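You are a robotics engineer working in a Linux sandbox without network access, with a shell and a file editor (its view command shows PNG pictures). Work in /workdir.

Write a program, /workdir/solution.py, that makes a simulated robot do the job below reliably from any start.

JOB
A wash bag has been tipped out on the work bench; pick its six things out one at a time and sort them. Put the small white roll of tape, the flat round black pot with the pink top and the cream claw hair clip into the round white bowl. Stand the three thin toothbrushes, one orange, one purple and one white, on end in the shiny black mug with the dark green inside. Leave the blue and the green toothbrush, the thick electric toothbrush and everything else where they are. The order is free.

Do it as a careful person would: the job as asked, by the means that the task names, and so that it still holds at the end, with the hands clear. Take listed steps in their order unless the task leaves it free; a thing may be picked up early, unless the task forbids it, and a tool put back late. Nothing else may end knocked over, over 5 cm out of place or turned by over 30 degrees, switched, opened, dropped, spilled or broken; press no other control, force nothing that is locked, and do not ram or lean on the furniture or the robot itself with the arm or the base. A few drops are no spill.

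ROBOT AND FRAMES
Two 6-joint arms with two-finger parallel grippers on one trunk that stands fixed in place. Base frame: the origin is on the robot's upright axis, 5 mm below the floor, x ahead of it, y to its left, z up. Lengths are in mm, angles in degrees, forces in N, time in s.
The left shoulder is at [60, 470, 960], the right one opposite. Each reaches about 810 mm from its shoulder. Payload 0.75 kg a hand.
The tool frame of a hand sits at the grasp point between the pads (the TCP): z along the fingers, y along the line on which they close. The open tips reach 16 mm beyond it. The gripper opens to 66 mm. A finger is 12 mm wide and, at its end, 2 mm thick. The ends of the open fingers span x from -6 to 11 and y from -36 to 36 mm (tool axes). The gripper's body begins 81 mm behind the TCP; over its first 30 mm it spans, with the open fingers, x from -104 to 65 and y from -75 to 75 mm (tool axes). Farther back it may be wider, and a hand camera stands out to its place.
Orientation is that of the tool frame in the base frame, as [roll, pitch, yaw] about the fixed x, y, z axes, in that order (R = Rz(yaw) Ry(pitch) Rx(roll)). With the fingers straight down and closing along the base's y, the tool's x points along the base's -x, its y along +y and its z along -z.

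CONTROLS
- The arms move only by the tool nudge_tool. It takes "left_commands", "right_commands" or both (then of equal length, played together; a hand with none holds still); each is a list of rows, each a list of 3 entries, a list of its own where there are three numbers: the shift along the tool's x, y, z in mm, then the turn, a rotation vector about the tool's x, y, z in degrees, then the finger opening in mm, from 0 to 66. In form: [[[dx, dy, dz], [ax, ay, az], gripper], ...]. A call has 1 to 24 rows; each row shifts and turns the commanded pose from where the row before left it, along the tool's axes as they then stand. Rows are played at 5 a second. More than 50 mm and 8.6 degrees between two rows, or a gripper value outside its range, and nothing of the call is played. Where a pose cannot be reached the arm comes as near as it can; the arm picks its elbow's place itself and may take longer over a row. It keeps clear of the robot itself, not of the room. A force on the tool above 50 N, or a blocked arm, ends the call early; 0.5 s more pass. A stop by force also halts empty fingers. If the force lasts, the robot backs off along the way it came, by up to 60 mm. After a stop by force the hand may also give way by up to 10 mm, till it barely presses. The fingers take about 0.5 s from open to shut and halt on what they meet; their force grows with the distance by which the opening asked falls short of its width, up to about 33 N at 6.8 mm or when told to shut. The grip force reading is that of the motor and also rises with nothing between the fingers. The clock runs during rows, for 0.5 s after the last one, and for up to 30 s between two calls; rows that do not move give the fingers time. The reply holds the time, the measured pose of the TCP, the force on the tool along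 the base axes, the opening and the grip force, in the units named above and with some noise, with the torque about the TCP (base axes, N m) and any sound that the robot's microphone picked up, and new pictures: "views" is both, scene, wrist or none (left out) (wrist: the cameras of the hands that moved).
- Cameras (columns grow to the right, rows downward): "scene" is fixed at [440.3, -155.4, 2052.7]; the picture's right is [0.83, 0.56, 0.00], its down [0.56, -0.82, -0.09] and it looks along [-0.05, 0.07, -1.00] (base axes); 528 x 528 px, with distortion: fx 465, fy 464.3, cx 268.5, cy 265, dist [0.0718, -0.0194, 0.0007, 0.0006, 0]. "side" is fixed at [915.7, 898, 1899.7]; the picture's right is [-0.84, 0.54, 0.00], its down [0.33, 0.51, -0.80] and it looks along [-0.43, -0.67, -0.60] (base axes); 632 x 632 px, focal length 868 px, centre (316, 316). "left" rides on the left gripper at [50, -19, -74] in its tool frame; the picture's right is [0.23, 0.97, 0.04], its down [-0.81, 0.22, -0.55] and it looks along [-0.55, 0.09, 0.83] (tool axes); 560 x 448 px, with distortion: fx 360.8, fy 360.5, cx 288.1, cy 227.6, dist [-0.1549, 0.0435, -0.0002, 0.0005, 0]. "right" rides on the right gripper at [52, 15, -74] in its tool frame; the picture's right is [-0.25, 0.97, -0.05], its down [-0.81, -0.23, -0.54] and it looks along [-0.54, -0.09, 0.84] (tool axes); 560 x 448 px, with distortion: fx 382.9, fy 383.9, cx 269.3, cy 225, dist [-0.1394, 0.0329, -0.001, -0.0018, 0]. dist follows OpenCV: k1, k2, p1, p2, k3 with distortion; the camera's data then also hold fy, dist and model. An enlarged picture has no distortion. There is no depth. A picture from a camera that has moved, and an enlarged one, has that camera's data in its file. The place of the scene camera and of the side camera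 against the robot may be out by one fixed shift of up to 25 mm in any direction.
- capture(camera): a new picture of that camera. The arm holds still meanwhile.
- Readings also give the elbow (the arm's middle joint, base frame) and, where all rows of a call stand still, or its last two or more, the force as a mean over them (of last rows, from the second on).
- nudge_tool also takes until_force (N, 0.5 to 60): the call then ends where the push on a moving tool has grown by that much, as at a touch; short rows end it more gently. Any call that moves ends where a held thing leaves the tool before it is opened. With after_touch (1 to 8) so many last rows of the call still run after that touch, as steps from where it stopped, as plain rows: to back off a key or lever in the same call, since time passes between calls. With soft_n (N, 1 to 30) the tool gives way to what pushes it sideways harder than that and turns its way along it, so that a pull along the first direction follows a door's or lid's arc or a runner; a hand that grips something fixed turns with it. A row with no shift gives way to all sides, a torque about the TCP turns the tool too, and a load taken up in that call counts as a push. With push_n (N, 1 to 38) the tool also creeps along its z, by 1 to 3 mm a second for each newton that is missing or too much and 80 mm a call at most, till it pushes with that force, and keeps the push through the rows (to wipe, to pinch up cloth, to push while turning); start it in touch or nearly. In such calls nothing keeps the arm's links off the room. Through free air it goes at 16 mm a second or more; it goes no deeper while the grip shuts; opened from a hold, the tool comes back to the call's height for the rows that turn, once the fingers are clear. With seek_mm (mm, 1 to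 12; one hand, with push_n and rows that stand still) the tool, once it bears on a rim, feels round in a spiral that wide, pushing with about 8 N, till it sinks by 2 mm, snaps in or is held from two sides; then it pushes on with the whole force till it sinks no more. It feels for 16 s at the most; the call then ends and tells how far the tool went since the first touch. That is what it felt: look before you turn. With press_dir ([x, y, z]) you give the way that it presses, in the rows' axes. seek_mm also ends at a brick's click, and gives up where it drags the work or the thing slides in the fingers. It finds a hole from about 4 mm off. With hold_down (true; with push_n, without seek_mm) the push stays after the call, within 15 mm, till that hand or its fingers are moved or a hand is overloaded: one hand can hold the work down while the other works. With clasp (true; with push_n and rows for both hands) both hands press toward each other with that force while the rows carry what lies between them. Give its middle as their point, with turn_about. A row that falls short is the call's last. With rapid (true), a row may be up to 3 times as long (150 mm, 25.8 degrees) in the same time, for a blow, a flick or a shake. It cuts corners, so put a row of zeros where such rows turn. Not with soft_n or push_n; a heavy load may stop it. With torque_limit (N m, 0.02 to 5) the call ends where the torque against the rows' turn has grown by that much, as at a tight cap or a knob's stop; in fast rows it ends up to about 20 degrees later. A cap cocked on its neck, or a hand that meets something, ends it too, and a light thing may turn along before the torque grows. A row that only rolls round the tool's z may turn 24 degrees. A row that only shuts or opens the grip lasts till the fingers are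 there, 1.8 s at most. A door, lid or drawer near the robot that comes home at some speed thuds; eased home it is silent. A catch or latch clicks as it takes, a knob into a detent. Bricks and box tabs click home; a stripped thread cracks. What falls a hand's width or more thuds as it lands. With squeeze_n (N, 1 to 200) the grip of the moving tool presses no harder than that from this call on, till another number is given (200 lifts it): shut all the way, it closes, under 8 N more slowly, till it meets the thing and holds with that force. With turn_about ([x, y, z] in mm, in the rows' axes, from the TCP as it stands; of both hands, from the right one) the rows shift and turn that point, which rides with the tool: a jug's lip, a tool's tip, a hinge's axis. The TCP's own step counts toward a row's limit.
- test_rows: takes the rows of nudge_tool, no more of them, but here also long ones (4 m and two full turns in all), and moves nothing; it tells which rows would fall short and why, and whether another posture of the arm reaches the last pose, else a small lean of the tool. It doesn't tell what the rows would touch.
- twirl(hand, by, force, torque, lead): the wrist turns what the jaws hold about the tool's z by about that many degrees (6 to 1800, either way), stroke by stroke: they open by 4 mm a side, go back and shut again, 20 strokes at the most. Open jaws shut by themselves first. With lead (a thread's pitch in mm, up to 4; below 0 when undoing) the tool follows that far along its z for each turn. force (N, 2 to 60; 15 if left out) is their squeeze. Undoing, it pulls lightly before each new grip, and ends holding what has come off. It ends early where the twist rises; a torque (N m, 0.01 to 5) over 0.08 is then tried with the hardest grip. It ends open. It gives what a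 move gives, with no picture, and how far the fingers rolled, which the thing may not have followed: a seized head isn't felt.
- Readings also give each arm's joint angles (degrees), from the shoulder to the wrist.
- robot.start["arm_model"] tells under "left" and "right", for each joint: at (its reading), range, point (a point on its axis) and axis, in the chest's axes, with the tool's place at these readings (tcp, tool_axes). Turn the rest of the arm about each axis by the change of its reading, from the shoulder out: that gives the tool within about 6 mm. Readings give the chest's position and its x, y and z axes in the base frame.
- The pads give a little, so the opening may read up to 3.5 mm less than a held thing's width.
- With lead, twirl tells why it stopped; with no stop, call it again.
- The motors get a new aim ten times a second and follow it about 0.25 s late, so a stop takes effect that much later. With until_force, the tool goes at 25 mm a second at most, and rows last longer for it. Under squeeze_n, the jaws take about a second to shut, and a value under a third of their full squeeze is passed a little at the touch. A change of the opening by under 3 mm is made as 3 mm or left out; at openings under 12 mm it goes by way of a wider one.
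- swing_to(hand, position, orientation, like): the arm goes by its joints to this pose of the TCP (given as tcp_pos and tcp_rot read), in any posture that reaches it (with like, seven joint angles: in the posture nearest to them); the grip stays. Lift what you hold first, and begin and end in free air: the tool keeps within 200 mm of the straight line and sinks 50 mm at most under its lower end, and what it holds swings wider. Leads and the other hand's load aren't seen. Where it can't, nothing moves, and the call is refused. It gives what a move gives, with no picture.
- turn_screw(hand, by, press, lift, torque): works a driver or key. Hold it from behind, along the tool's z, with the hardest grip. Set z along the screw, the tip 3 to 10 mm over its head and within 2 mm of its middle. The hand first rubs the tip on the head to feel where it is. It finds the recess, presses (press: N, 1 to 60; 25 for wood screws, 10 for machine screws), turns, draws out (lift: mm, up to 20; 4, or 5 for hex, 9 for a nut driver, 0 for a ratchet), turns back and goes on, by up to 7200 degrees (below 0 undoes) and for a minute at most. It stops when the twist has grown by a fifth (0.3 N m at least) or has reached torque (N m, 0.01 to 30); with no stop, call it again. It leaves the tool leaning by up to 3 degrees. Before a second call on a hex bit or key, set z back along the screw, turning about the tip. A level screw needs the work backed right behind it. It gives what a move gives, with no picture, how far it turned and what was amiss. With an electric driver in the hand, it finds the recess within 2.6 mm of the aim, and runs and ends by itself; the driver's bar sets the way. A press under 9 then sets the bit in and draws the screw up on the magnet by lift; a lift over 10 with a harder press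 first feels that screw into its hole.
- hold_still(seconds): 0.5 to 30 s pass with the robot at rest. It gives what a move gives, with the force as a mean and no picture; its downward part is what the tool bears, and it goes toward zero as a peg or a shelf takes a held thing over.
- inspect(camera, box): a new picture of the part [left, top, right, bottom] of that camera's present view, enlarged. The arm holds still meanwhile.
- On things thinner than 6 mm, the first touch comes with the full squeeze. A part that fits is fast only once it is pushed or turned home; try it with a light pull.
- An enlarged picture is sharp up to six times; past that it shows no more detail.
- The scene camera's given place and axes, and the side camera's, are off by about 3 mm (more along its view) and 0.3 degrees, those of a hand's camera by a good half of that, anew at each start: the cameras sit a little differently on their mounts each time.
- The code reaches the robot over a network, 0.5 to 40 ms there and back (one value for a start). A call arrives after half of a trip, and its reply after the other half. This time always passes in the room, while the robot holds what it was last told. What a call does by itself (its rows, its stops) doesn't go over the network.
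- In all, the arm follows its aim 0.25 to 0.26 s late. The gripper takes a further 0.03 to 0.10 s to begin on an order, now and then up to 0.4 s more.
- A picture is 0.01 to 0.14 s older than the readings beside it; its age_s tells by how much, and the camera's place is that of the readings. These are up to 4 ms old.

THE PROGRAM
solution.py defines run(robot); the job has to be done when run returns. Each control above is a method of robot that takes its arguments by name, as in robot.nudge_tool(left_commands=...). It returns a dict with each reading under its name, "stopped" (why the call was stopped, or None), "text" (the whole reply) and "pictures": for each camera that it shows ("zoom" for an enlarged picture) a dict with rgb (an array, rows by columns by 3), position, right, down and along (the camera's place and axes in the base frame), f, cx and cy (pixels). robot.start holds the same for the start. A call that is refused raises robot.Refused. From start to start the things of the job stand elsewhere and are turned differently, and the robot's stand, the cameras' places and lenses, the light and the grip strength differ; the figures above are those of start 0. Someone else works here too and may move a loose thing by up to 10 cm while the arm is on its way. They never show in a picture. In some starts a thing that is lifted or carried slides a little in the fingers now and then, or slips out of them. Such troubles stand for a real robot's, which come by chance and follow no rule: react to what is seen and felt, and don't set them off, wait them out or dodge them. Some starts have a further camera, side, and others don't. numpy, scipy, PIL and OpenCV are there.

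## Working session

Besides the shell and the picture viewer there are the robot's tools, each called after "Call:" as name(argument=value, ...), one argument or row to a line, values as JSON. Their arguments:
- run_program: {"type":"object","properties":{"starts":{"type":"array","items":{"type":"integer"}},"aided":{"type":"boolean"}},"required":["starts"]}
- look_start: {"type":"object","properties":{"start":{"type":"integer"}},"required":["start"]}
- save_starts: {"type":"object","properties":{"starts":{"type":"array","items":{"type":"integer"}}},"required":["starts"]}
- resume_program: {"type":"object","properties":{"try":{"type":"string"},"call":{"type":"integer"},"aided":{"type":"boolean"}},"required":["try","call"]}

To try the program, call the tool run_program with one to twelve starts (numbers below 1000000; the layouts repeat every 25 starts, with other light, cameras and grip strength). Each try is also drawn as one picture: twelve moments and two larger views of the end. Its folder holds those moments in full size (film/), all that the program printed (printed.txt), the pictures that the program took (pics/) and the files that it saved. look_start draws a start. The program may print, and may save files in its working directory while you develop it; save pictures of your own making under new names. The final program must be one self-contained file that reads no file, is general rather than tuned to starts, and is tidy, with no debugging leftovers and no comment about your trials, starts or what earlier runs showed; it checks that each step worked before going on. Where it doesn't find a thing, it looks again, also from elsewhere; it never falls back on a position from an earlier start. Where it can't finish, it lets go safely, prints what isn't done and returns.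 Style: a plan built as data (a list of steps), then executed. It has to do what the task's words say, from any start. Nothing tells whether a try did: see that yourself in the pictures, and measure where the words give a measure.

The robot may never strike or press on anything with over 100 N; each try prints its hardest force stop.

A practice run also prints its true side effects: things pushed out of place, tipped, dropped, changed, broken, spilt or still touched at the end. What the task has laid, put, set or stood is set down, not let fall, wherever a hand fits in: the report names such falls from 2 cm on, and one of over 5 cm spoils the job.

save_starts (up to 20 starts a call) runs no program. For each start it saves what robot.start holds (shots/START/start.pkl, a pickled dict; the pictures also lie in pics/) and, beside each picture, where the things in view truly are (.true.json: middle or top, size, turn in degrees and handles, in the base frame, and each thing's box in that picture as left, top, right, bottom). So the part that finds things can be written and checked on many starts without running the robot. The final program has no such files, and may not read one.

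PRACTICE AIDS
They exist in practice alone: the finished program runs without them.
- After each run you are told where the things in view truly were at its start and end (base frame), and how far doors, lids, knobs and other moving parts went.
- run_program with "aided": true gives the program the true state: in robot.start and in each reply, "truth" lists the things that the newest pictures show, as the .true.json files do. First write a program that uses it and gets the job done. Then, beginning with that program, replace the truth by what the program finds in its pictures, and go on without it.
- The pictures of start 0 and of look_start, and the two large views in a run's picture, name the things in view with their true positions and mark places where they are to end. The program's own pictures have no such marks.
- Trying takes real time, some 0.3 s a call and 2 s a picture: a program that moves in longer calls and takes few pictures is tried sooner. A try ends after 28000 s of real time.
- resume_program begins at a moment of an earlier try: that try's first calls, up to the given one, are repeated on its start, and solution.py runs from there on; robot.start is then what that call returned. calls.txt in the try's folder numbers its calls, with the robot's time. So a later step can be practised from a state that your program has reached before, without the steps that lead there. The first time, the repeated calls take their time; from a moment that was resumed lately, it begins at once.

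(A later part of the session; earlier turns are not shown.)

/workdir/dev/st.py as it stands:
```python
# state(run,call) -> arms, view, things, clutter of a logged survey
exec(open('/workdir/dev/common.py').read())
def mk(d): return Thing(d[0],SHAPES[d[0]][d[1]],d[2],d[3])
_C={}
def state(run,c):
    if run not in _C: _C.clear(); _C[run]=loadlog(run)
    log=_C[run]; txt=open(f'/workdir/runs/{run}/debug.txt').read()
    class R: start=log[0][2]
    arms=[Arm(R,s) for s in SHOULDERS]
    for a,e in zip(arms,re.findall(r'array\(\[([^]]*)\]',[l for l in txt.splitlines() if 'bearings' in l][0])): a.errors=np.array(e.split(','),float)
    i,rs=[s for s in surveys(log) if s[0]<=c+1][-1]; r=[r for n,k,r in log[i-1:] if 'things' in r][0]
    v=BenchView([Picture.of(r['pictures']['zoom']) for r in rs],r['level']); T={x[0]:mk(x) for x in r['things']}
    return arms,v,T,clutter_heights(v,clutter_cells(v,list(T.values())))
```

```bash
cd /workdir && sed -n 965,1205p solution.py
```

```text
GAPS = np.array([0, 2, 4, 6, 10, 16, 24, 34])


def gripper_points(opening):
    """Points on the gripper, and the gap that each should keep."""
    z = np.array([16, 8, 0, -10, -22, -36, -55])
    x0, x1, y0, y1 = (np.interp(-z, -FINGER_SECTIONS[:, 0], column) for column in FINGER_SECTIONS.T[1:])
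    finger = np.vstack([np.c_[x, y1, z] for x in (x0, x1)] + [np.c_[x, y0, z][2::2] for x in (x0, x1)])
    boxes = [np.transpose(combinations(*(np.linspace(low, high, (high - low) // 26 + 2) for low, high in box)))
             for box in HAND_BOXES]
    points = np.vstack([*both_fingers(finger, min(opening, WIDE_OPEN)), *boxes])
    return points, np.interp(-points[:, 2], (-16, 55, 76), (6, 23, 34))


def clutter_cells(view, things):
    """The cells that show neither wood nor any of the things."""
    clutter = view.seen & shrunk(view.bench, 8) & ~view.wood & ~grown(covered(view, things), 8)
    return grown(shrunk(grown(clutter, 1), 5), 2)


def clutter_heights(view, clutter):
    """How tall the things that aren't part of the job may be, on a 2 mm grid.

    Each is taken to be a column no taller than its outline allows; yellow ones are flat.
    """
    count, labels = cv2.connectedComponents(clutter.astype(np.uint8))
    yellow = grown(shrunk(view.colours['yellow'] > 0.5, 2), 18)
    girth = cv2.distanceTransform((clutter & ~yellow).astype(np.uint8), cv2.DIST_L2, 3)
    limit = np.minimum(6 * np.array(maximum(girth, labels, range(count))), 175)[labels]
    limit = np.where(yellow, 45, limit)[::2, ::2]
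    heights, upright = np.zeros(limit.shape, np.float32), clutter[::2, ::2].copy()
    for height in range(5, 180, 10):
        heights[upright] = height + 5
        upright[upright] = view.sample(clutter.astype(np.float32), view.points[::2, ::2][upright] + height * Z) > 0.5
        upright &= limit > height
    return heights


class Terrain:
    """The heights of all that stands on the bench, on a 2 mm grid, widened by each of the GAPS."""

    def __init__(self, view, clutter, things):
        self.corner, self.level = view.corner, view.level
        self.heights = np.zeros_like(clutter)
        for thing in things:
            cloud = thing.cloud()
            np.maximum.at(self.heights, self.index(cloud), cloud[:, 2] - view.level)
        self.heights = np.maximum(cv2.morphologyEx(self.heights, cv2.MORPH_CLOSE, np.ones((3, 3))), clutter)
        discs = [round_kernel(gap // 2) for gap in GAPS.tolist()]
        solid = np.where(self.heights > 0, self.heights, -6)
        self.widened = np.stack([cv2.dilate(solid, disc) for disc in discs], axis=-1) + GAPS.astype(np.float32)
        self.roomy = shrunk(view.bench & view.seen, 40)[::2, ::2] & (self.widened[..., -2] < GAPS[-2])

    def index(self, points):
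        cells = np.round((points[..., :2] - self.corner) / 2).astype(int).clip(0, np.subtract(self.heights.shape, 1))
        return cells[..., 0], cells[..., 1]

    def crowding(self, frames, points, wanted):
        """For each pose of some points: zero if all keep their gaps, one at a touch, more the deeper they hit."""
        result = np.zeros(len(frames))
        for first in range(0, len(frames), 2000):
            placed = apply(frames[first:first + 2000], points)
            over = (placed[..., 2:] - self.level).astype(np.float32) - self.widened[self.index(placed)]
            clear = np.sum(over > 0, axis=-1)
            each = np.where(clear, ramp(GAPS[clear - 1], wanted, 0), 1.1 + 0.6 * ramp(over[..., 0], 0, -30))
            result[first:first + 2000] = each.max(axis=-1) + 0.2 * each.mean(axis=-1)
        return result


def forearm_crowding(arm, terrain, joints):
    return terrain.crowding(arm.forearm_at(joints), FOREARM_POINTS[FOREARM_POINTS[:, 0] > 0], GAPS[-1])


def route(arm, terrain, goal, load=np.empty((0, 3))):
    """Waypoints to the goal joints: up by the shoulder, across as low as is safe, and down again."""
    points = np.vstack([gripper_points(max(arm.grip, arm.opening))[0], load])
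    rise, fall = combinations(*[(0, 2, 4, 6, 9, 12, 16, 20, 25, 30, 37, 45)] * 2)
    up, down = arm.aim - np.outer(rise, SHOULDER), goal - np.outer(fall, SHOULDER)
    joints = np.linspace(up, down, 30).reshape(-1, 6)
    tools = pose(-12 * Z) @ arm.tool_at(joints)
    crowding = np.maximum(terrain.crowding(tools, points, GAPS[-1]), forearm_crowding(arm, terrain, joints))
    highest, tightest = (along.reshape(30, -1).max(axis=0) for along in (tools[:, 2, 3], crowding))
    too_far_back = np.minimum(up[:, 1], down[:, 1]) < JOINT_LOW[1]
    best = np.argmin((rise + fall) / 2 + highest / 8 + 300 * tightest + 1000 * too_far_back)
    return [up[best], down[best], goal]


# ------------------------------------------------------------ choosing a move

HOVER = 50
RELAY_COST = 3.0
AWKWARD, HOPELESS = 10.0, 32.0
HEAP = 38  # two flat things on the bowl's floor; nothing is let go from higher up


@dataclass
class Grasps:
    """Ways to take a thing, each with its cost, the thing's width there and the opening to come with."""
    approaches: np.ndarray  # tool poses in the thing's frame before the fingers close
    frames: np.ndarray  # the same once they have closed
    costs: np.ndarray
    widths: np.ndarray
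    openings: np.ndarray


@dataclass
class Move:
    """One arm takes a thing by a grasp and sets it down: in its container, or on the bench on the way there."""
    cost: float
    arm: Arm
    thing: Thing
    approach: np.ndarray
    grasp: np.ndarray
    width: float
    opening: float
    goal: np.ndarray
    container: Thing = None


def grasps_for(thing):
    holds = np.array([astuple(hold) for hold in thing.shape.holds])
    if thing.shape.yaws:
        hold, yaw, pitch, roll = combinations(range(len(holds)), (0, 180), range(-54, 55, 9), (-10, 0, 10))
    else:
        hold, yaw, pitch, roll = combinations(range(len(holds)), range(0, 360, 15), range(-45, 46, 15), [0])
    x, tip, widths, play, costs, pad, skew = (holds[hold] * thing.scale ** np.array([1, 1, 1, 0, 0, 1, 0])).T
    openings = np.minimum(widths + 2 * play, WIDE_OPEN)
    frames = turn(Z, yaw) @ turn(X, roll) @ turn(Y, 180 + pitch) @ pose(-PAD)
    lowest = apply(frames, FINGERTIP_OUTLINE)[..., 2].min(axis=1) - np.abs(frames[:, 2, 1]) * openings / 2
    slant = np.square(pitch / 50) ** 2 if thing.name in BRUSHES else np.square(pitch / 40)
    costs = costs + slant + np.square(roll / 12) + ramp(pitch, 0, -90)
    pinches = pose(np.outer(x, X) + np.outer(np.maximum(tip - lowest, pad), Z))
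    return Grasps(pinches @ turn(Z, skew) @ frames, pinches @ frames, costs, widths, openings)


def bowl_goals(thing, bowl, terrain):
    """Poses on the bowl's floor or on what lies there; low ones by the wall leave room for more."""
    room = max(0.56 * bowl.radius - thing.radius, 8)
    spots = np.vstack([np.zeros(3), circle(room, count=8), circle(room + 9, count=8)])
    tips = np.concatenate([turn(X, (0, -18, 18)), turn(Y, (-18, 18))])
    spot, yaw, tip = combinations(range(len(spots)), range(0, 360, 30), range(len(tips)))
    frames = pose(bowl.place + spots[spot]) @ turn(Z, yaw) @ tips[tip]
    points = apply(frames, thing.at(pose()).cloud(8))
    ground = np.maximum(terrain.heights[terrain.index(points)], FLOOR)
    rise = np.max(terrain.level + ground - points[..., 2], axis=1) + 1
    costs = (rise - FLOOR) / 10 + 0.6 * (spot == 0) + 0.5 * (tip > 0)
    return pose(np.outer(np.minimum(rise, HEAP), Z)) @ frames, costs


def mug_goals(brush, mug, terrain):
    """Poses with the foot just above the mug's floor and the handle close to the rim that it is to lean on."""
    heading, back, aside, spin = combinations(range(0, 360, 20), (-6, 6, 16), (-18, -9, 0, 9, 18), (-40, 0, 40))
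    frames = pose(4 * Z) @ standing(brush, mug, heading, back, aside, gap=10, spin=spin)
    crowding = terrain.crowding(frames, brush.at(pose()).cloud(15), 8)
    return frames, 2 * crowding ** 2 + np.square(spin / 60) + np.square(np.hypot(back, aside) / 26)


def bench_goals(thing, terrain):
    """Poses on bare wood, well away from the bench's edge and from other things."""
    x, y, yaw = combinations(range(300, 601, 35), range(-500, 301, 40), range(0, 360, 30))
    frames = pose(np.c_[x, y, np.full(len(x), terrain.level + 1)]) @ turn(Z, yaw)
    return frames[terrain.roomy[terrain.index(apply(frames, thing.at(pose()).cloud(15)[::3]))].all(axis=1)]


def risks(arm, terrain, joints, opening):
    """The cost of what the arm comes near at some joints, and on the arc by which the shoulder lowers it there."""
    points, gaps = gripper_points(opening)
    on_body = points[:, 2] < FINGER_SECTIONS[-1, 0]
    there, coming = arm.tool_at(joints), pose(-HOVER * Z) @ arm.tool_at(joints - 13 * SHOULDER)
    fingers = terrain.crowding(there, points[~on_body], gaps[~on_body])
    body = np.max([forearm_crowding(arm, terrain, joints)]
                  + [terrain.crowding(tools, points[on_body], gaps[on_body]) for tools in (there, coming)], axis=0)
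    return 8 * np.maximum(fingers, body) ** 3 + 16 * body ** 8


def efforts(arm, terrain, frames, grasps, opening, bound=HOPELESS):
    """The cost of holding a thing at each pose (rows) by each grasp (columns); infinite past the bound."""
    result = np.full((len(frames), len(grasps)), np.inf)
    for rows in np.array_split(np.arange(len(frames)), len(frames) // 40 + 1):
        joints = arm.joints_for(frames[rows, None] @ grasps)
        slack = np.minimum(joints - JOINT_LOW, JOINT_HIGH - joints).min(axis=-1)
        costs = 1.5 * ramp(slack, 12, 0) ** 2 + np.square(joints[..., 3] / 90)
        hopeful = (slack > 0) & (costs <= np.broadcast_to(bound, result.shape)[rows])
        costs[hopeful] += risks(arm, terrain, joints[hopeful], opening)
        result[rows] = np.where(hopeful, costs, np.inf)
    return result


def pick_costs(arm, terrain, thing, grasps, failures):
    """The cost of each grasp where the thing lies, with the fingers open and shut; more if it has failed."""
    tools = thing.frame @ grasps.approaches
    costs = grasps.costs + np.square(tools[:, 2, 1] / 0.3)
    for both in set(zip(grasps.widths, grasps.openings)):
        alike = (grasps.widths == both[0]) & (grasps.openings == both[1])
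        costs[alike] += np.maximum(*(efforts(arm, terrain, pose()[None], tools[alike], one)[0] for one in both))
    for failure in failures:
        costs += 3 * ramp(np.linalg.norm(difference(tools, failure) / np.repeat((30, 0.7), 3), axis=1), 1, 0)
    return costs


def choose_move(thing, container, arms, terrain, failures):
    """The cheapest next move: straight into the container, or to a place from which that is easy."""
    def cheapest(arm, ends, frames, into):
        totals = picks[arm] + ends
        end, k = np.unravel_index(totals.argmin(), totals.shape)
        return Move(totals.min(), arm, thing, grasps.approaches[k], grasps.frames[k], grasps.widths[k],
                    grasps.openings[k], frames[end], into)

    grasps = grasps_for(thing)
    opening = grasps.openings.max()
    goals, goal_costs = (mug_goals if container.name == 'mug' else bowl_goals)(thing, container, terrain)
    bound = 4 + goal_costs.min() - goal_costs[:, None] - grasps.costs / 2
    picks, finishes, moves = {}, {}, []
    for arm in arms:
        ends = goal_costs[:, None] + efforts(arm, terrain, goals, grasps.frames, opening, bound)
        picks[arm], finishes[arm] = pick_costs(arm, terrain, thing, grasps, failures), grasps.costs + ends.min(axis=0)
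        moves.append(cheapest(arm, ends, goals, container))
    spots = bench_goals(thing, terrain)
    least = RELAY_COST + np.min(list(picks.values())) + np.min(list(finishes.values()))
    if len(spots) and least < min(move.cost for move in moves):
        visits = {arm: efforts(arm, terrain, spots, grasps.frames, opening, 1.0) for arm in arms}
        onward = np.min([visits[arm] + finishes[arm] for arm in arms], axis=(0, 2))
        onward += RELAY_COST + np.linalg.norm(spots[:, :3, 3] - thing.place, axis=1) / 400
        moves += [cheapest(arm, visits[arm] + onward[:, None], spots, None) for arm in arms]
    best = min(moves, key=lambda move: move.cost)
    if best.cost > HOPELESS:
        print(f'there is no safe way to bring the {thing.name} to the {container.name}')
        return None
    return best


def choose_rest(move, terrain):
    """A begun move changed to put its thing down again: on free wood nearby, or else where it came from."""
    spots = np.concatenate([[move.thing.frame], bench_goals(move.thing, terrain)])
    costs = efforts(move.arm, terrain, spots, move.grasp[None], move.opening)[:, 0]
    costs[0] += RELAY_COST
    best = np.argmin(costs + np.linalg.norm(spots[:, :3, 3] - move.arm.tool[:3, 3], axis=1) / 400)
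    return replace(move, goal=spots[best], container=None)
```

```bash
cd /workdir && sed -n 1205,1600p solution.py
```

```text
# ------------------------------------------------------------------ the plan

@dataclass(frozen=True)
class Step:
    thing: str
    container: str
    after: str = None  # a thing that may lie on this one


PLAN = [
    Step('tape', 'bowl'),
    Step('pot', 'bowl'),
    Step('clip', 'bowl'),
    Step('orange toothbrush', 'mug', after='tape'),
    Step('purple toothbrush', 'mug', after='tape'),
    Step('white toothbrush', 'mug', after='tape'),
]
PASSES = 4
MOVES_PER_STEP = 5
LETTING_GO = 12  # how much wider than a thing the fingers open, at least, to let it go
SQUEEZES = {'clip': 6}  # a harder grip would force its jaws open


class Bench:
    """What is where, as the newest view of the scene camera shows it."""

    def __init__(self, view):
        self.view = view
        self.loose = {}  # things that stand on the bench, by name
        self.stored = {}  # things that were seen to arrive in their containers
        self.last = {}  # every thing as it was last seen or let go
        self.recognised = set()  # things that have been seen too clearly to be among the strangers
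        self.strangers = np.zeros(view.seen.shape, bool)  # cells of things that aren't part of the job
        self.update(view, None)
        self.strangers = grown(clutter_cells(view, self.things()), 6)

    def things(self, without=None):
        return [thing for name, thing in {**self.loose, **self.stored}.items() if name != without]

    def terrain(self, without=None):
        return Terrain(self.view, self.clutter, self.things(without))

    def update(self, view, handled):
        """Take in a new view; only the thing that was handled since the last one can have got into a container."""
        old_view, before = self.view, dict(self.last)
        self.view, self.loose = view, {}
        self.strangers &= ~view.wood
        for name in SHAPES:
            if name not in self.stored:
                self.look_for(name, view, lenient=name in CONTAINERS)
        off_bench = {handled, *self.stored} - self.loose.keys()
        for step in PLAN:
            if step.thing in off_bench and step.container in before and step.container in self.loose:
                self.look_into(self.loose[step.container], before[step.thing], before[step.container], old_view)
        for name in sorted(SHAPES, key=lambda name: name in self.stored):
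            if name not in self.loose:
                self.look_for(name, view, lenient=name not in self.stored)
        self.even_out_brushes()
        self.rest_tape()
        self.last.update({**self.loose, **self.stored})
        self.clutter = clutter_heights(view, clutter_cells(view, self.things()))

    def look_for(self, name, view, lenient=False):
        """Note a thing as loose if a view shows it on the bench."""
        taken = grown(covered(view, self.things(without=name)), 1) | (self.strangers & (name in self.recognised))
        if name == 'mug' and name in self.last:
            taken |= np.max([view.colours[colour] for colour in ('orange', 'purple', 'white')], axis=0) > 0.5
        if name == 'tape':
            taken &= view.colours['hollow'] < 0.5
        likeness, thing = Finder(view, taken).find(name, self.last.get(name), lenient)
        if thing and self.has_room_for(thing):
            self.loose[name] = self.last[name] = thing
            self.stored.pop(name, None)
            if likeness > GOOD_LIKENESS and name not in self.recognised:
                self.recognised.add(name)
                self.strangers &= ~grown(covered(self.view, [thing]), 16)

    def has_room_for(self, thing):
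        """A thing can't lie where the mug stands, or where the scene camera sees bare wood."""
        mug, cloud = self.last.get('mug'), thing.cloud(8)
        if mug and thing.name != 'mug' and np.linalg.norm((cloud - mug.place)[:, :2], axis=1).min() < 0.75 * mug.radius:
            return False
        return self.view.bare(cloud) < 0.5

    def even_out_brushes(self):
        """The brushes are equally long; one that looks short has a hidden or faint foot."""
        brushes = [self.loose[name] for name in BRUSHES if name in self.loose]
        for brush in brushes:
            whole = replace(brush, scale=max(brush.scale, np.median([other.scale for other in brushes])))
            self.loose[brush.name] = whole.at(brush.frame @ pose((brush.radius - whole.radius) * X))

    def rest_tape(self):
        """Raise and tilt the tape onto the brushes under it."""
        view, tape = self.view, self.loose.get('tape')
        if tape and not tape.shape.yaws:
            brushes = [self.loose[name] for name in BRUSHES if name in self.loose]
            rise = resting(tape, view.level, brushes).place[2] - view.level
            place = view.point(view.cells(tape.place + tape.height * Z), tape.height + rise)
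            self.loose['tape'] = resting(tape.at(pose(place)), view.level, brushes)

    def look_into(self, container, thing, old_container, old_view):
        """A thing that has left the bench is stored once something new shows in its container."""
        arrived = thing.name not in self.stored
        if arrived and not has_arrived(thing, (old_view, self.view), (old_container, container)):
            return
        if container.name == 'mug':
            lying = [other for other in self.loose.values() if other is not container]
            thing = Finder(self.view, covered(self.view, lying) | self.strangers).in_mug(thing, container)
        elif arrived:
            others = [other for name, other in self.stored.items() if name not in BRUSHES]
            inside = np.linalg.norm((thing.place - container.place)[:2]) < 0.7 * container.radius
            thing = resting(thing if inside else thing.at(container.frame), self.view.level + FLOOR, others)
        else:
            thing = thing.nudged(*(container.place - old_container.place)[:2])
        self.stored[thing.name] = thing

    def keep_off(self, thing):
        """Treat the surroundings of a thing that has been moved as taken, till the next view."""
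        row, column = (thing.place[:2] - self.view.corner) / 2
        near = 2 * np.hypot(*(np.indices(self.clutter.shape).T - (row, column)).T) < thing.radius + 100
        self.clutter[near] = np.maximum(self.clutter[near], 1.7 * thing.height)


class Job:
    def __init__(self, robot):
        self.robot = robot
        self.scene = Picture.of(robot.start['pictures']['scene'])
        self.arms = [Arm(robot, side) for side in SHOULDERS]
        self.bench = None
        self.carrying = None  # the move whose thing is in the fingers
        self.failures = []  # tool poses of the grasps that led to trouble
        self.doubts = []  # places where a close look did not show what was expected

    def is_done(self, step):
        return self.bench is not None and step.thing in self.bench.stored

    # Looking

    def pixels_for(self, length):
        """About how many of the scene camera's pixels a length on the bench spans."""
        return length * self.scene.data['f'] / (self.scene.eye[2] - np.mean(LEVEL_RANGE))

    def zoom(self, corner, size):
        corner = np.clip(corner, 0, np.array(self.scene.data['rgb'].shape[1::-1]) - 1 - size)
        box = np.r_[corner, corner + size].astype(int).tolist()
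        return Picture.of(self.robot.inspect(camera='scene', box=box)['pictures']['zoom'])

    def scene_tiles(self):
        """Enlarged pictures of the scene camera that cover the work area."""
        pixels = self.scene.project(np.transpose(combinations(range(260, 780, 20), range(-640, 520, 20), LEVEL_RANGE)))
        pixels = pixels[((pixels > 0) & (pixels < self.scene.data['rgb'].shape[1::-1])).all(axis=1)]
        size = self.pixels_for(400)
        edges = [np.linspace(low, high - size, int((high - low) / (size - 6)) + 1)
                 for low, high in zip(pixels.min(axis=0), pixels.max(axis=0))]
        return [self.zoom(corner, size) for corner in np.transpose(combinations(*edges))
                if ((pixels > corner) & (pixels < corner + size)).all(axis=1).sum() > 10]

    def get_bearings(self):
        """Find the bench's level and how far off each arm's readings and camera are."""
        for arm in self.arms:
            arm.follow([arm.parked])
        tiles = self.scene_tiles()
        view = BenchView(tiles, np.mean(LEVEL_RANGE))
        for arm in self.arms:
            looks = []
            for joints in arm.lookouts:
                arm.follow([joints])
                looks.append((arm.snapshot(), arm.joints))
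            arm.follow([arm.parked])
            arm.mount = pose(mount_error([snapshot for snapshot, _ in looks], arm.opening)) @ looks[0][0].frame
            for tilt in np.radians([(0, 0), (0, 0), (3.5, 0), (-3.5, 0), (0, 3.5), (0, -3.5)]):
                for look in list(looks):
                    if self.locate_roughly(arm, view, *look, tilt):
                        looks = [other for other in looks if other is not look]
                        depth = (view.eye[2] - view.level) * calibrate(self.arms, view.eye, free_scale=True)
                        view = BenchView(tiles, view.eye[2] - depth)
        if not any(arm.sightings for arm in self.arms):
            raise Trouble('neither hand could find its place over the bench')
        self.arms = [arm for arm in self.arms if arm.sightings]
        self.bench = Bench(view)

    def locate_roughly(self, arm, view, snapshot, joints, tilt):
        """Match a snapshot whose pose is hardly known yet; tells whether that worked."""
        picture = arm.posed(snapshot, joints)
        ray = (picture.eye - view.eye) / (picture.eye - view.eye)[2]
        rises = (-14, 0, 14) if any(other.sightings for other in self.arms) else range(-98, 99, 14)
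        yaws = np.radians((-2, 0, 2) if arm.sightings else range(-6, 7, 2))
        guesses = [displaced(picture.frame, np.r_[rise * ray, tilt, yaw]) for rise in rises for yaw in yaws]
        return arm.sight(GrainMatcher(view, picture).search(guesses, 60), joints)

    def survey(self, handled):
        self.bench.update(BenchView(self.scene_tiles(), self.bench.view.level, self.bench.view.bench), handled)

    def close_look(self, arm):
        """A picture of the hand's camera, which also improves what is known of the arm's errors."""
        snapshot = arm.snapshot()
        picture = arm.posed(snapshot, arm.joints)
        if arm.sight(GrainMatcher(self.bench.view, picture).search([picture.frame], 8), arm.joints, leeway=10):
            calibrate([arm], self.scene.eye, free_scale=False)
        return arm.posed(snapshot, arm.joints)

    def look_around(self, name):
        """Look with the hands' cameras for a thing that the scene camera doesn't show."""
        bench = self.bench
        for arm in self.arms:
            arm.grip = WIDE_OPEN
            for joints in arm.lookouts:
                if name not in bench.loose:
                    arm.follow([joints])
                    bench.look_for(name, BenchView([self.close_look(arm)], bench.view.level, bench.view.bench))
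            self.clear_hands()

    def doubt(self, thing):
        """It is trouble if a thing seems to be gone, unless it seemed so before and was found there again."""
        if not any(np.linalg.norm(thing.place - place) < 8 for place in self.doubts):
            self.doubts.append(thing.place)
            self.bench.keep_off(thing)
            raise Trouble(f'the {thing.name} is no longer where it was')

    def confirmed(self, thing, picture, least):
        """The thing as a close picture shows it, or None if that doesn't tell; in doubt if its outline is missing."""
        edges = Edges(picture)
        snapped = edges.snapped(thing, 4.5)
        support, visible = edges.support(snapped)
        if (least - support) * visible > 0.05:
            self.doubt(thing)
        return snapped if visible > 0.2 and support > 0.6 else None

    def confirmed_under(self, arm, container):
        """The same for a container that a hand is over: from overhead, or else by the hand's camera."""
        size = self.pixels_for(300)
        overhead = self.zoom(self.scene.project(container.place + container.height * Z) - size / 2, size)
        close = self.close_look(arm)
        return self.confirmed(container, arm.masked_out(overhead), 0.8) or self.confirmed(container, close, 0.53)

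    def check_containers(self):
        """A container is in doubt, and may stand in the arm's way, if bare wood shows where its mouth was."""
        overview = Picture.of(self.robot.capture(camera='scene')['pictures']['scene'])
        view = BenchView([overview], self.bench.view.level, self.bench.view.bench)
        for container in filter(None, map(self.bench.loose.get, CONTAINERS)):
            if view.bare(container.place + circle(container.radius - 6, container.height)) > 0.1:
                self.doubt(container)

    # Acting

    def pick(self, move):
        """Take a move's thing and lift it."""
        arm = move.arm
        arm.grip = move.opening
        hover = shifted(arm.joints_for(move.thing.frame @ move.approach), HOVER * Z)
        arm.follow(route(arm, self.bench.terrain(), hover))
        self.check_containers()
        thing = self.confirmed(move.thing, self.close_look(arm), 0.53) or move.thing
        tool = thing.frame @ move.approach
        over_top = thing.place[2] + thing.height + 8 - (tool @ pose(PAD))[2, 3]
        arm.creep(tool, over_top, tolerance=min((move.opening - move.width) / 8, 1.5), rounds=4)
        arm.creep(tool, above=4)
        arm.creep(tool, tolerance=1.2, rounds=3)
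        if np.linalg.norm(arm.miss(tool)) > 7:
            raise Trouble(f'the fingers did not get down beside the {thing.name}')
        self.carrying = move
        arm.set_grip(0, squeeze_n=SQUEEZES.get(thing.name, 200))
        if not EMPTY_GRIP < arm.opening < move.opening - 2:
            self.let_go()
            raise Trouble(f'the fingers did not close on the {thing.name}')
        self.carrying = replace(move, thing=thing, grasp=move.grasp @ pose(-arm.miss(tool) @ tool[:3, :3] * (1, 0, 1)))
        arm.lift(HOVER * Z)

    def put(self, move):
        """Carry a move's thing over its goal, set it down there and let go."""
        arm, thing, container, tool = move.arm, move.thing, move.container, move.goal @ move.grasp
        held, width = thing.at(np.linalg.inv(move.grasp)), arm.opening
        on_end = container is not None and thing.name in BRUSHES
        point = held.frame[:3] @ (-held.radius, 0, 4.5, 1) if on_end else PAD
        above = container.height + (40 if on_end else 20) if container else HOVER
        hover = shifted(arm.joints_for(tool), above * Z, point)
        arm.follow(route(arm, self.bench.terrain(without=thing.name), hover, held.cloud(15)[::3]), pace=0.8)
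        if arm.opening < (width - 2 if on_end else EMPTY_GRIP):
            raise Trouble(f'the {thing.name} has slipped in the fingers')
        hidden = container and not self.confirmed_under(arm, container)
        arm.creep(tool, above - 18, tolerance=3, rounds=2, point=point)
        attempt(lambda: arm.lower(tool, np.arange(10, above - 30, 40 if on_end else 20)[::-1], point))
        if container:
            depth = container.place[2] + container.height - apply(arm.tool, held.cloud(8))[:, 2].min()
            if np.linalg.norm(arm.miss(tool, point)) > (38 if depth > 8 else 15):
                raise Trouble(f'the {thing.name} did not get down into the {container.name}')
        if hidden:
            self.confirmed_under(arm, container)
        self.bench.last[thing.name] = thing.at(arm.tool @ held.frame)
        self.let_go()

    def let_go(self):
        """Open the fingers till they press on nothing and draw them back along themselves.

        They open wider before they go up, so that a brush that still leans on them can't wedge.
        """
        arm = self.carrying.arm
        arm.relax()
        arm.set_grip(max(self.carrying.opening, arm.opening + LETTING_GO))
        while arm.grip_force > 1.5 and arm.grip < WIDE_OPEN:
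            arm.set_grip(arm.grip + LETTING_GO)
        self.carrying = None
        arm.lift(5 * Z - 40 * arm.tool[:3, 2])
        arm.set_grip(arm.grip + 2.5 * LETTING_GO)
        arm.lift(30 * Z)

    def make(self, move):
        self.pick(move)
        self.put(self.carrying)

    def clear_hands(self):
        """Set down whatever is still held, and take the arms out of the way."""
        move = self.carrying
        if move:
            move.arm.set_grip(0)
            if move.arm.opening > EMPTY_GRIP:
                self.put(choose_rest(move, self.bench.terrain(without=move.thing.name)))
            self.carrying = None
        for arm in self.arms:
            if not np.allclose(arm.aim, arm.parked):
                arm.follow(route(arm, self.bench.terrain(), arm.parked))

    def give_up(self):
        """Lower whatever is still held onto what lies under it, and let go there."""
        move = self.carrying
        if move:
            held = move.thing.at(move.arm.tool @ np.linalg.inv(move.grasp))
            gap = held.cloud(8)[:, 2].min() - self.bench.view.level
            attempt(lambda: move.arm.lower(pose(-gap * Z) @ move.arm.tool, np.arange(10, gap, 20)[::-1], PAD))
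            attempt(self.let_go)

    def next_move(self, step):
        """The move that brings a step's thing into its container or nearer to it, if there is one."""
        for name in (step.thing, step.container):
            if name not in self.bench.loose:
                attempt(lambda: self.look_around(name))
            if name not in self.bench.loose:
                print(f'the {name} is not in sight')
                return None
        return choose_move(self.bench.loose[step.thing], self.bench.loose[step.container], self.arms,
                           self.bench.terrain(without=step.thing), self.failures)

    def carry_out(self, step, choosy):
        """Work on a step till a fresh view shows it done, or no move is left.

        When choosy, an awkward move is put off: clearing the other things may make room for a better one.
        """
        for _ in range(MOVES_PER_STEP):
            if self.is_done(step) or (choosy and step.after in self.bench.loose):
                return
            move = self.next_move(step)
            if choosy and move and move.cost > AWKWARD:
                return
            if move and not attempt(lambda: self.make(move)):
                self.failures.append(move.thing.frame @ move.approach)
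            insist(self.clear_hands)
            self.survey(handled=move and step.thing)
            if not move:
                return


def attempt(action):
    """Do something and tell whether it went without trouble."""
    try:
        action()
    except Trouble as trouble:
        print(trouble)
        return False
    return True


def insist(action):
    """Do something without which the job can't go on; the trouble of the last try is passed on."""
    if not any(attempt(action) for _ in range(3)):
        action()


def run(robot):
    job = Job(robot)
    try:
        insist(job.get_bearings)
        for number in range(PASSES):
            for step in PLAN:
                job.carry_out(step, choosy=number == 0)
    except (Trouble, robot.Refused) as trouble:
        print(f'giving up: {trouble}')
        job.give_up()
    for step in PLAN:
        if not job.is_done(step):
            print(f'not done: the {step.thing} is not in the {step.container}')
```

```bash
cd /workdir && cat dev/firsts.py; echo ------; cat dev/t76.py; echo ------; cat dev/t77.py; echo -----; cat dev/t78.py; echo -----; cat dev/t79.py; echo ----; cat dev/common.py; echo ----; cat dev/debug.py
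```

```text
# first surveys of all runs (one per start number) with the layout's truth
exec(open('/workdir/dev/raw.py').read())
import os
NAMES={'tape':'tape roll','bowl':'washing bowl','pot':'gel pot','clip':'hair clip','mug':'tooth mug'}
FIRSTS={}
for d in sorted(glob.glob('/workdir/runs/*_start*')):
    run=d.split('/')[-1]; n=int(run[:3])
    if n>=8 and n not in(11,15,19) and rawsurveys(run): FIRSTS[int(run.split('start')[1])]=run
def truth_of(s):
    out={}
    for f in glob.glob(f'/workdir/shots/{s%25}/pics/*.true.json')+glob.glob(f'/workdir/shots/{1000+s%25}/pics/*.true.json'):
        for t in json.load(open(f))['things']: out.setdefault(t['name'],[]).append(t)
    return out
def first(s):
    run=FIRSTS[s]; tr=truth_of(s); f=f'/workdir/runs/{run}/debug.txt'
    m=re.search(r'level ([\d.]+)',open(f).read()) if os.path.exists(f) else None
    lv=float(m.group(1)) if m else tr['washing bowl'][0]['foot_top_z'][0]
    return BenchView([rawpic(f) for f in rawsurveys(run)[0]],lv),tr
def dist(th,tr): return min([np.hypot(*(th.place[:2]-t['centre'][:2])) for t in tr.get(NAMES.get(th.name,'toothbrush'),[])]+[999])
------
exec(open('/workdir/dev/st.py').read())
arms,v,T,cl=state('049_start724',141)
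for n,t in T.items(): print(n,'bare %.2f'%v.bare(t.cloud(8)))
s=np.s_[90:470,200:1000]
L=[bgr(v)[s]]+[np.repeat((255*x[s]).astype(np.uint8)[...,None],3,2) for x in (v.wood,v.colours['white'],v.colours['cream'],v.colours['purple'],v.colours['orange'])]
cv2.imwrite('/tmp/a.png',cv2.resize(np.vstack([np.hstack(L[i:i+2]) for i in (0,2,4)]),None,fx=.8,fy=.8,interpolation=cv2.INTER_AREA))
F=Finder(v,grown(covered(v,list(T.values())),1))
for k,sh in enumerate(SHAPES['clip']):
    for g in F.candidates('clip',sh):
        l,t=F.fitted(g,None); print(k,'%.2f'%l,t.place,'%.2f'%t.scale,'edge %.2f'%F.edges.support(t)[0])
print('wood tone',np.median(v.logs[v.wood],axis=0)@np.array([[1,-1,0],[0,1,-1]]).T*100)
------
exec(open('/workdir/dev/firsts.py').read())
v,tr=first(724); F=Finder(v,np.zeros(v.seen.shape,bool))
for n in BRUSHES+('clip',):
    for k,sh in enumerate(SHAPES[n]):
        for g in F.candidates(n,sh):
            l,t=F.fitted(g,None)
            if dist(t,tr)<40: print(n,k,'%.2f'%l,t.place,'%.2f'%t.scale,'edge %.2f'%F.edges.support(t)[0],'cover',round(F.cover(t)),[round(F.cover(F.fitted(t,s)[1])) for s in (.83,.87,.91,.95,1)])
B=Bench(v); print({n:round(t.scale,2) for n,t in B.loose.items()},B.recognised)
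cv2.imwrite('/tmp/a.png',np.vstack([(255*x[90:330,200:700]).astype(np.uint8) for x in (B.strangers,v.colours['bristle'])]))
print(tr['hair clip'][0])
-----
# tone statistics of first views
exec(open('/workdir/dev/firsts.py').read())
exec(open('/workdir/dev/p2_view.py').read().replace("        red, yellow, light = np.moveaxis(tone, -1, 0)\n        warmth","        self.tone=tone\n        red, yellow, light = np.moveaxis(tone, -1, 0)\n        warmth"))
out={}
for s in sorted(FIRSTS)[int(sys.argv[1])::2]:
    v,tr=first(s); B=Bench(v); r=dict(wood=np.median(v.logs[v.wood&(v.points[...,0]<620)&(abs(v.points[...,1])<400)],axis=0))
    for n,t in B.loose.items():
        F=Finder(v,grown(covered(v,B.things(without=n)),1)&((v.colours['hollow']<.5)|(n!='tape')))
        part=replace(t,shape=Shape(t.shape.pieces[:3])) if n in BRUSHES else t
        r[n]=dict(like=F.likeness(t),scale=t.scale,tone=np.median(v.tone[shrunk(covered(v,[part]),1)],axis=0),d=dist(t,tr),bare=v.bare(t.cloud(8)))
    r['L']=tr['toothbrush'][0]['size'][0]; out[s]=r
pickle.dump(out,open(f'/tmp/tones{sys.argv[1]}.pkl','wb'))
-----
import pickle,numpy as np
np.set_printoptions(suppress=True,precision=2,linewidth=220)
D={**pickle.load(open('/tmp/tones0.pkl','rb')),**pickle.load(open('/tmp/tones1.pkl','rb'))}
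W=lambda r: r['bowl']['tone']@(.55,.83,0)
S=sorted(D,key=lambda s:-W(D[s])); print(len(S),np.percentile([W(r) for r in D.values()],[0,5,25,50,75,95,100]))
N=('bowl','mug','pot','tape','clip','orange toothbrush','purple toothbrush','white toothbrush')
for s in S[:10]+S[len(S)//2:][:3]+S[-5:]:
    r=D[s]; print('%4d'%s,'%.2f'%W(r),r['bowl']['tone'],'wood',(np.exp(r['wood'])-8).round(),'like',np.array([r[n]['like'] if n in r else 0 for n in N]),'bare %.2f'%r['bowl']['bare'],'dL',np.array([round(r[n]['scale']*184-r['L']) for n in N[5:] if n in r]))
for n in N: print(n,[(s,round(float(D[s][n]['like']),2) if n in D[s] else 0,round(float(W(D[s])),2)) for s in sorted(D,key=lambda s:D[s][n]['like'] if n in D[s] else 0)[:6]],'far',[s for s in D if n in D[s] and D[s][n]['d']>40])
----
import sys,pickle,glob,time,json
sys.path.insert(0,'/workdir/dev')
from mont import mont
for _f in sorted(glob.glob('/workdir/dev/p[0-9]_*.py')): exec(compile(open(_f).read(),_f,'exec'))
np.set_printoptions(suppress=True,precision=1,linewidth=200)
RUNS=[f'/workdir/runs/006_start{r}' for r in (1,2,6,13,16,20,24,36)]
def load(run):
    log=pickle.load(open(run+'/log.pkl','rb'))
    tiles=[Picture.of(r['pictures']['zoom']) for k,h,r in log if k=='zoom']
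    zb=[t for t in log[0][2]['truth'] if t['name']=='toothbrush'][0]['foot_top_z'][0]
    return log,tiles,zb
def bgr(v): return np.clip(np.exp(v.logs)-8,0,255).astype(np.uint8)[...,::-1].copy()
def rpose(r,h): return pose(r[h+'_tcp_pos'],Rotation.from_euler('xyz',r[h+'_tcp_rot'],degrees=True).as_matrix())
def loadlog(run):
    log=pickle.load(open(f'/workdir/runs/{run}/log.pkl','rb'))
    for n,k,r in log:
        for p in r['pictures'].values(): p['rgb']=cv2.imdecode(p['rgb'],1)
    return log
import re
def surveys(log):
    out=[];cur=[]
    for i,(n,k,r) in enumerate(log+[('x',0,0)]):
        if n=='inspect': cur.append(r)
        else:
            if len(cur)>2: out.append((i,cur))
            cur=[]
    return out
def truths(replies):
    out={}
    for r in replies:
        for t in r.get('truth') or []: out[(t['name'],tuple(t.get('centre',())))]=t
    return list(out.values())
----


# ---- DEBUG (dev builds only)
import pickle as _pk, time as _tm, traceback as _tb
np.set_printoptions(suppress=True, precision=1, linewidth=220)
_LOG = []; _TXT = []; _CLK = [0, 0]
def _say(*a): _TXT.append('[%d %.0fs] ' % (_CLK[1], _CLK[0]) + ' '.join(str(x) for x in a))
def _wrap(owner, name, after):
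    get = (lambda: owner[name]) if isinstance(owner, dict) else (lambda: getattr(owner, name))
    try: f = get()
    except (KeyError, AttributeError): return
    def g(*a, **k):
        t = _tm.process_time(); r = f(*a, **k)
        try: after(r, _tm.process_time() - t, *a, **k)
        except Exception: _say('hook failed', name, _tb.format_exc()[-300:])
        return r
    owner.__setitem__(name, g) if isinstance(owner, dict) else setattr(owner, name, g)
def _slim(r):
    r = dict(r)
    r['pictures'] = {k: {**p, 'rgb': cv2.imencode('.png', np.ascontiguousarray(p['rgb']))[1]} for k, p in (r.get('pictures') or {}).items()}
    return r
class _Spy:
    def __init__(s, robot): s._r = robot; s.start = robot.start; s.Refused = robot.Refused; _LOG.append(('start', {}, _slim(robot.start)))
    def __getattr__(s, name):
        def f(**k):
            r = getattr(s._r, name)(**k); _CLK[0] = r.get('clock', _CLK[0]); _CLK[1] += 1
            _LOG.append((name, k, _slim(r)))
            if r.get('stopped'): _say('STOPPED', r['stopped'])
            for l in r['text'].splitlines():
                if 'sound' in l.lower() or 'heard' in l.lower(): _say('SOUND', l[:200])
            return r
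        return f
def _yaw(t): return round(float(np.degrees(np.arctan2(t.frame[1, 0], t.frame[0, 0]))))
_G = globals()
_wrap(Arm, 'sight', lambda r, t, s, m, j, **k: _say('sight', s.side, r, '%.2f' % m[0], difference(m[1] @ np.linalg.inv(s.mount), s.tool_at(j)) * np.r_[1, 1, 1, [57.3] * 3]))
_wrap(Job, 'get_bearings', lambda r, t, s: _say('bearings %.1fs level %.1f' % (t, s.bench.view.level), [(len(a.sightings), a.errors) for a in s.arms]))
def _tdump(x): return (x.name, [sh is x.shape for sh in SHAPES[x.name]].index(True), x.frame, x.scale)
def _upd(r, t, s, *a):
    _say('view %.1fs' % t, ' '.join('%s%s%s%s/%d' % (x.name[:4], '*' * (x.name in s.stored), '~' * _tdump(x)[1], (x.place - s.view.level * Z).round().astype(int).tolist(), _yaw(x)) for x in s.things()).replace(', ', ','))
    _LOG[-1][2]['things'] = [_tdump(x) for x in s.things()]; _LOG[-1][2]['level'] = s.view.level
_wrap(Bench, 'update', _upd)
_wrap(_G, 'has_arrived', lambda r, t, th, v, c: _say('  arrived', th.name, r))
_wrap(_G, 'choose_move', lambda m, t, th, *a: m and _say('MOVE', th.name, m.arm.side, 'final' if m.container else 'relay', 'cost %.1f %.1fs' % (m.cost, t), 'grasp', (m.grasp @ pose(PAD))[:3, 3], m.grasp[:3, 2].round(2).tolist(), 'open %.0f' % m.opening, 'q', m.arm.joints_for(th.frame @ m.approach).round(), m.arm.joints_for(m.goal @ m.grasp).round(), 'goal', m.goal[:3, 3].round()))
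_wrap(Arm, 'creep', lambda r, t, s, tool, above=0, tolerance=0, point=PAD, **k: _say('  creep', round(above), 'miss', s.miss(tool, point) + above * Z, 'turn', np.degrees(difference(tool, s.tool)[3:])))
_wrap(Arm, 'set_grip', lambda r, t, s, o, **k: _say('  grip', round(o), '->', s.opening))
_wrap(Edges, 'snapped', lambda r, t, s, th, *a: _say('  snapped', th.name, r.place - th.place, '%.2f vis %.2f' % s.support(r), 'was %.2f' % s.support(th)[0]))
_JOB = []
_wrap(Job, '__init__', lambda r, t, s, *a: _JOB.append(s))
def _snap(r, t, s):
    l = _JOB[0].carrying
    _LOG[-1][2]['state'] = dict(side=s.side, tool=s.tool, mount=s.mount, load=l and (_tdump(l.thing), l.grasp))
_wrap(Arm, 'snapshot', _snap)
_PEEK = False
def _peek(r, t, s, w, *a, **k):
    if _PEEK and _JOB[0].carrying and len(w) == 3: s.snapshot()
_wrap(Arm, 'follow', _peek)
_wrap(Arm, 'set_grip', lambda r, t, s, o, **k: _PEEK and k and s.snapshot())
_print = print
def print(*a): _say('PRINT', *a); _print(*a)
_run = run
def run(robot):
    try: _run(_Spy(robot))
    except Exception: _say(_tb.format_exc()); raise
    finally:
        import resource; _say('cpu %.0f' % _tm.process_time(), 'rss', resource.getrusage(0).ru_maxrss // 1024)
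        open('debug.txt', 'w').write('\n'.join(_TXT) + '\n'); _pk.dump(_LOG, open('log.pkl', 'wb'))
_wrap(BenchView, 'bare', lambda r, t, s, p: len(p) == 48 and r > 0 and _say('  bare %.2f' % r))
```

```bash
cd /workdir && export OMP_NUM_THREADS=1 && python dev/t79.py && python dev/t77.py && python dev/t76.py
```

```text
97 [-0.45 -0.41 -0.37 -0.33 -0.3  -0.26 -0.23]
 724 -0.23 [-0.11 -0.2   0.27] wood [207. 182. 137.] like [0.8  0.95 0.82 0.69 0.   0.53 0.63 0.63] bare 0.19 dL [-22 -14 -22]
 620 -0.23 [-0.16 -0.17  0.27] wood [153. 127. 103.] like [0.8  0.96 0.78 0.77 0.86 0.74 0.84 0.79] bare 0.00 dL [-1 -3 -3]
  19 -0.26 [-0.15 -0.21  0.41] wood [178. 165. 140.] like [0.98 0.96 0.8  0.81 0.9  0.7  0.81 0.78] bare 0.00 dL [-2 -2 -2]
1021 -0.26 [-0.13 -0.22  0.4 ] wood [150. 134. 100.] like [0.97 0.91 0.82 0.82 0.87 0.77 0.79 0.79] bare 0.00 dL [-1 -4 -4]
 721 -0.26 [-0.18 -0.2   0.35] wood [173. 133. 106.] like [0.99 0.87 0.89 0.88 0.86 0.86 0.82 0.78] bare 0.00 dL [-3 -5 -5]
 113 -0.26 [-0.15 -0.22  0.29] wood [182. 145. 115.] like [0.93 0.96 0.78 0.79 0.91 0.69 0.83 0.82] bare 0.00 dL [-3 -2 -3]
1024 -0.26 [-0.18 -0.2   0.43] wood [194. 152. 118.] like [0.96 0.96 0.74 0.8  0.92 0.72 0.85 0.82] bare 0.00 dL [-7 -7 -5]
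  22 -0.27 [-0.2  -0.19  0.45] wood [135. 110.  81.] like [0.95 0.95 0.83 0.77 0.91 0.89 0.9  0.89] bare 0.00 dL [-1 -1 -1]
 513 -0.27 [-0.14 -0.23  0.28] wood [186. 158. 118.] like [0.97 0.95 0.73 0.72 0.86 0.63 0.78 0.53] bare 0.00 dL [-1 -3 -3]
 218 -0.27 [-0.15 -0.22  0.47] wood [169. 145. 104.] like [0.99 0.91 0.83 0.78 0.86 0.69 0.8  0.85] bare 0.00 dL [-7 -7 -3]
 207 -0.33 [-0.18 -0.28  0.58] wood [132. 105.  80.] like [0.99 0.88 0.79 0.76 0.94 0.88 0.9  0.86] bare 0.00 dL [-2 -2 -2]
 715 -0.33 [-0.2  -0.27  0.53] wood [141. 117.  77.] like [0.98 0.94 0.73 0.85 0.93 0.91 0.95 0.91] bare 0.00 dL [0 0 0]
 215 -0.33 [-0.18 -0.28  0.42] wood [181. 147. 105.] like [0.99 0.95 0.83 0.77 0.9  0.84 0.89 0.84] bare 0.00 dL [ 0 -1 -1]
  10 -0.41 [-0.26 -0.32  0.54] wood [137. 103.  69.] like [0.96 0.9  0.79 0.8  0.93 0.88 0.93 0.87] bare 0.00 dL [-1 -1 -1]
   4 -0.41 [-0.17 -0.38  0.45] wood [149. 120.  77.] like [1.   0.89 0.83 0.78 0.91 0.81 0.88 0.88] bare 0.00 dL [0 0 0]
1002 -0.42 [-0.18 -0.38  0.52] wood [146. 122.  72.] like [0.99 0.94 0.81 0.86 0.91 0.83 0.88 0.88] bare 0.00 dL [0 0 1]
 102 -0.43 [-0.2  -0.39  0.38] wood [170. 126.  81.] like [0.99 0.89 0.83 0.83 0.85 0.73 0.92 0.89] bare 0.00 dL [-2 -2 -2]
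  20 -0.45 [-0.18 -0.43  0.44] wood [188. 143.  80.] like [0.99 0.88 0.74 0.94 0.92 0.8  0.89 0.84] bare 0.00 dL [-2  0 -2]
bowl [(724, 0.8, -0.23), (620, 0.8, -0.23), (113, 0.93, -0.26), (1022, 0.93, -0.29), (22, 0.95, -0.27), (1000, 0.96, -0.28)] far [312, 512, 712]
mug [(1005, 0, -0.3), (21, 0.78, -0.31), (211, 0.79, -0.38), (8, 0.81, -0.35), (621, 0.86, -0.37), (721, 0.87, -0.26)] far [312, 512, 712]
pot [(124, 0.64, -0.36), (515, 0.69, -0.37), (14, 0.69, -0.35), (12, 0.7, -0.37), (623, 0.7, -0.29), (402, 0.72, -0.31)] far [312, 512, 712]
tape [(1037, 0.64, -0.34), (15, 0.66, -0.4), (410, 0.67, -0.38), (724, 0.69, -0.23), (712, 0.7, -0.33), (622, 0.7, -0.34)] far [312, 512, 712]
clip [(724, 0, -0.23), (509, 0.76, -0.34), (18, 0.8, -0.34), (9, 0.81, -0.29), (12, 0.82, -0.37), (17, 0.82, -0.35)] far [312, 512, 712]
orange toothbrush [(407, 0.52, -0.39), (724, 0.53, -0.23), (31, 0.62, -0.36), (513, 0.63, -0.27), (1026, 0.65, -0.33), (623, 0.67, -0.29)] far [312, 512, 712]
purple toothbrush [(724, 0.63, -0.23), (16, 0.74, -0.3), (223, 0.75, -0.3), (509, 0.78, -0.34), (513, 0.78, -0.27), (31, 0.78, -0.36)] far [312, 512, 712]
white toothbrush [(513, 0.53, -0.27), (724, 0.63, -0.23), (16, 0.72, -0.3), (223, 0.76, -0.3), (1037, 0.77, -0.34), (19, 0.78, -0.26)] far [312, 512, 712]
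orange toothbrush 0 0.54 [ 397.7 -160.2  833. ] 0.82 edge 0.88 cover 348 [348, 321, 292, 258, 181]
orange toothbrush 1 0.52 [ 398.3 -166.3  833. ] 0.92 edge 0.85 cover 861 [821, 861, 860, 853, 777]
orange toothbrush 1 0.54 [ 397.9 -165.4  833. ] 0.90 edge 0.86 cover 863 [816, 860, 870, 853, 777]
purple toothbrush 0 0.63 [ 442.  -184.8  833. ] 0.88 edge 0.91 cover 900 [884, 900, 893, 864, 776]
purple toothbrush 0 0.63 [ 442.3 -184.8  833. ] 0.88 edge 0.91 cover 901 [884, 901, 896, 863, 776]
white toothbrush 0 0.63 [ 487.4 -222.8  833. ] 0.83 edge 0.93 cover 690 [690, 678, 651, 604, 535]
{'bowl': 0.93, 'mug': 0.95, 'pot': 0.89, 'tape': 0.86, 'orange toothbrush': np.float64(0.83), 'purple toothbrush': 0.88, 'white toothbrush': 0.83} {'tape', 'bowl', 'mug', 'pot'}
{'name': 'hair clip', 'centre': [345.0, -241.0, 838.0], 'size': [54.0, 26.0, 38.0], 'yaw': -126.0, 'tilt': 0, 'foot_top_z': [819.0, 857.0], 'box': [397, 410, 427, 447]}
bowl bare 0.22
mug bare 0.23
orange toothbrush bare 0.03
purple toothbrush bare 0.00
white toothbrush bare 0.00
clip bare 0.06
tape bare 0.00
pot bare 0.00
0 0.18 [ 613.3 -197.3  833. ] 0.84 edge 0.56
0 0.00 [ 536.6 -521.7  833. ] 1.22 edge 0.36
0 0.00 [ 520.6 -485.9  833. ] 1.22 edge 0.36
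0 0.05 [ 781.9 -614.8  833. ] 1.22 edge 0.51
1 0.00 [ 775.9 -619.5  833. ] 1.22 edge 0.42
1 0.00 [ 530.3 -516.3  833. ] 1.22 edge 0.31
1 0.07 [ 611.4 -197.6  833. ] 0.82 edge 0.53
1 0.14 [ 721.6 -414.5  833. ] 1.02 edge 0.52
2 0.12 [ 609.7 -194.1  833. ] 0.85 edge 0.55
2 0.00 [ 534.4 -513.8  833. ] 1.22 edge 0.35
2 0.00 [ 534.1 -512.7  833. ] 1.22 edge 0.35
2 0.00 [ 518.7 -477.1  833. ] 1.22 edge 0.33
3 0.00 [ 608.5 -193.2  833. ] 0.83 edge 0.49
3 0.00 [ 534.2 -514.2  833. ] 1.22 edge 0.38
3 0.00 [ 517.1 -460.   833. ] 1.22 edge 0.38
3 0.06 [ 713.9 -400.2  833. ] 1.14 edge 0.50
wood tone [13.4 30.1]
```

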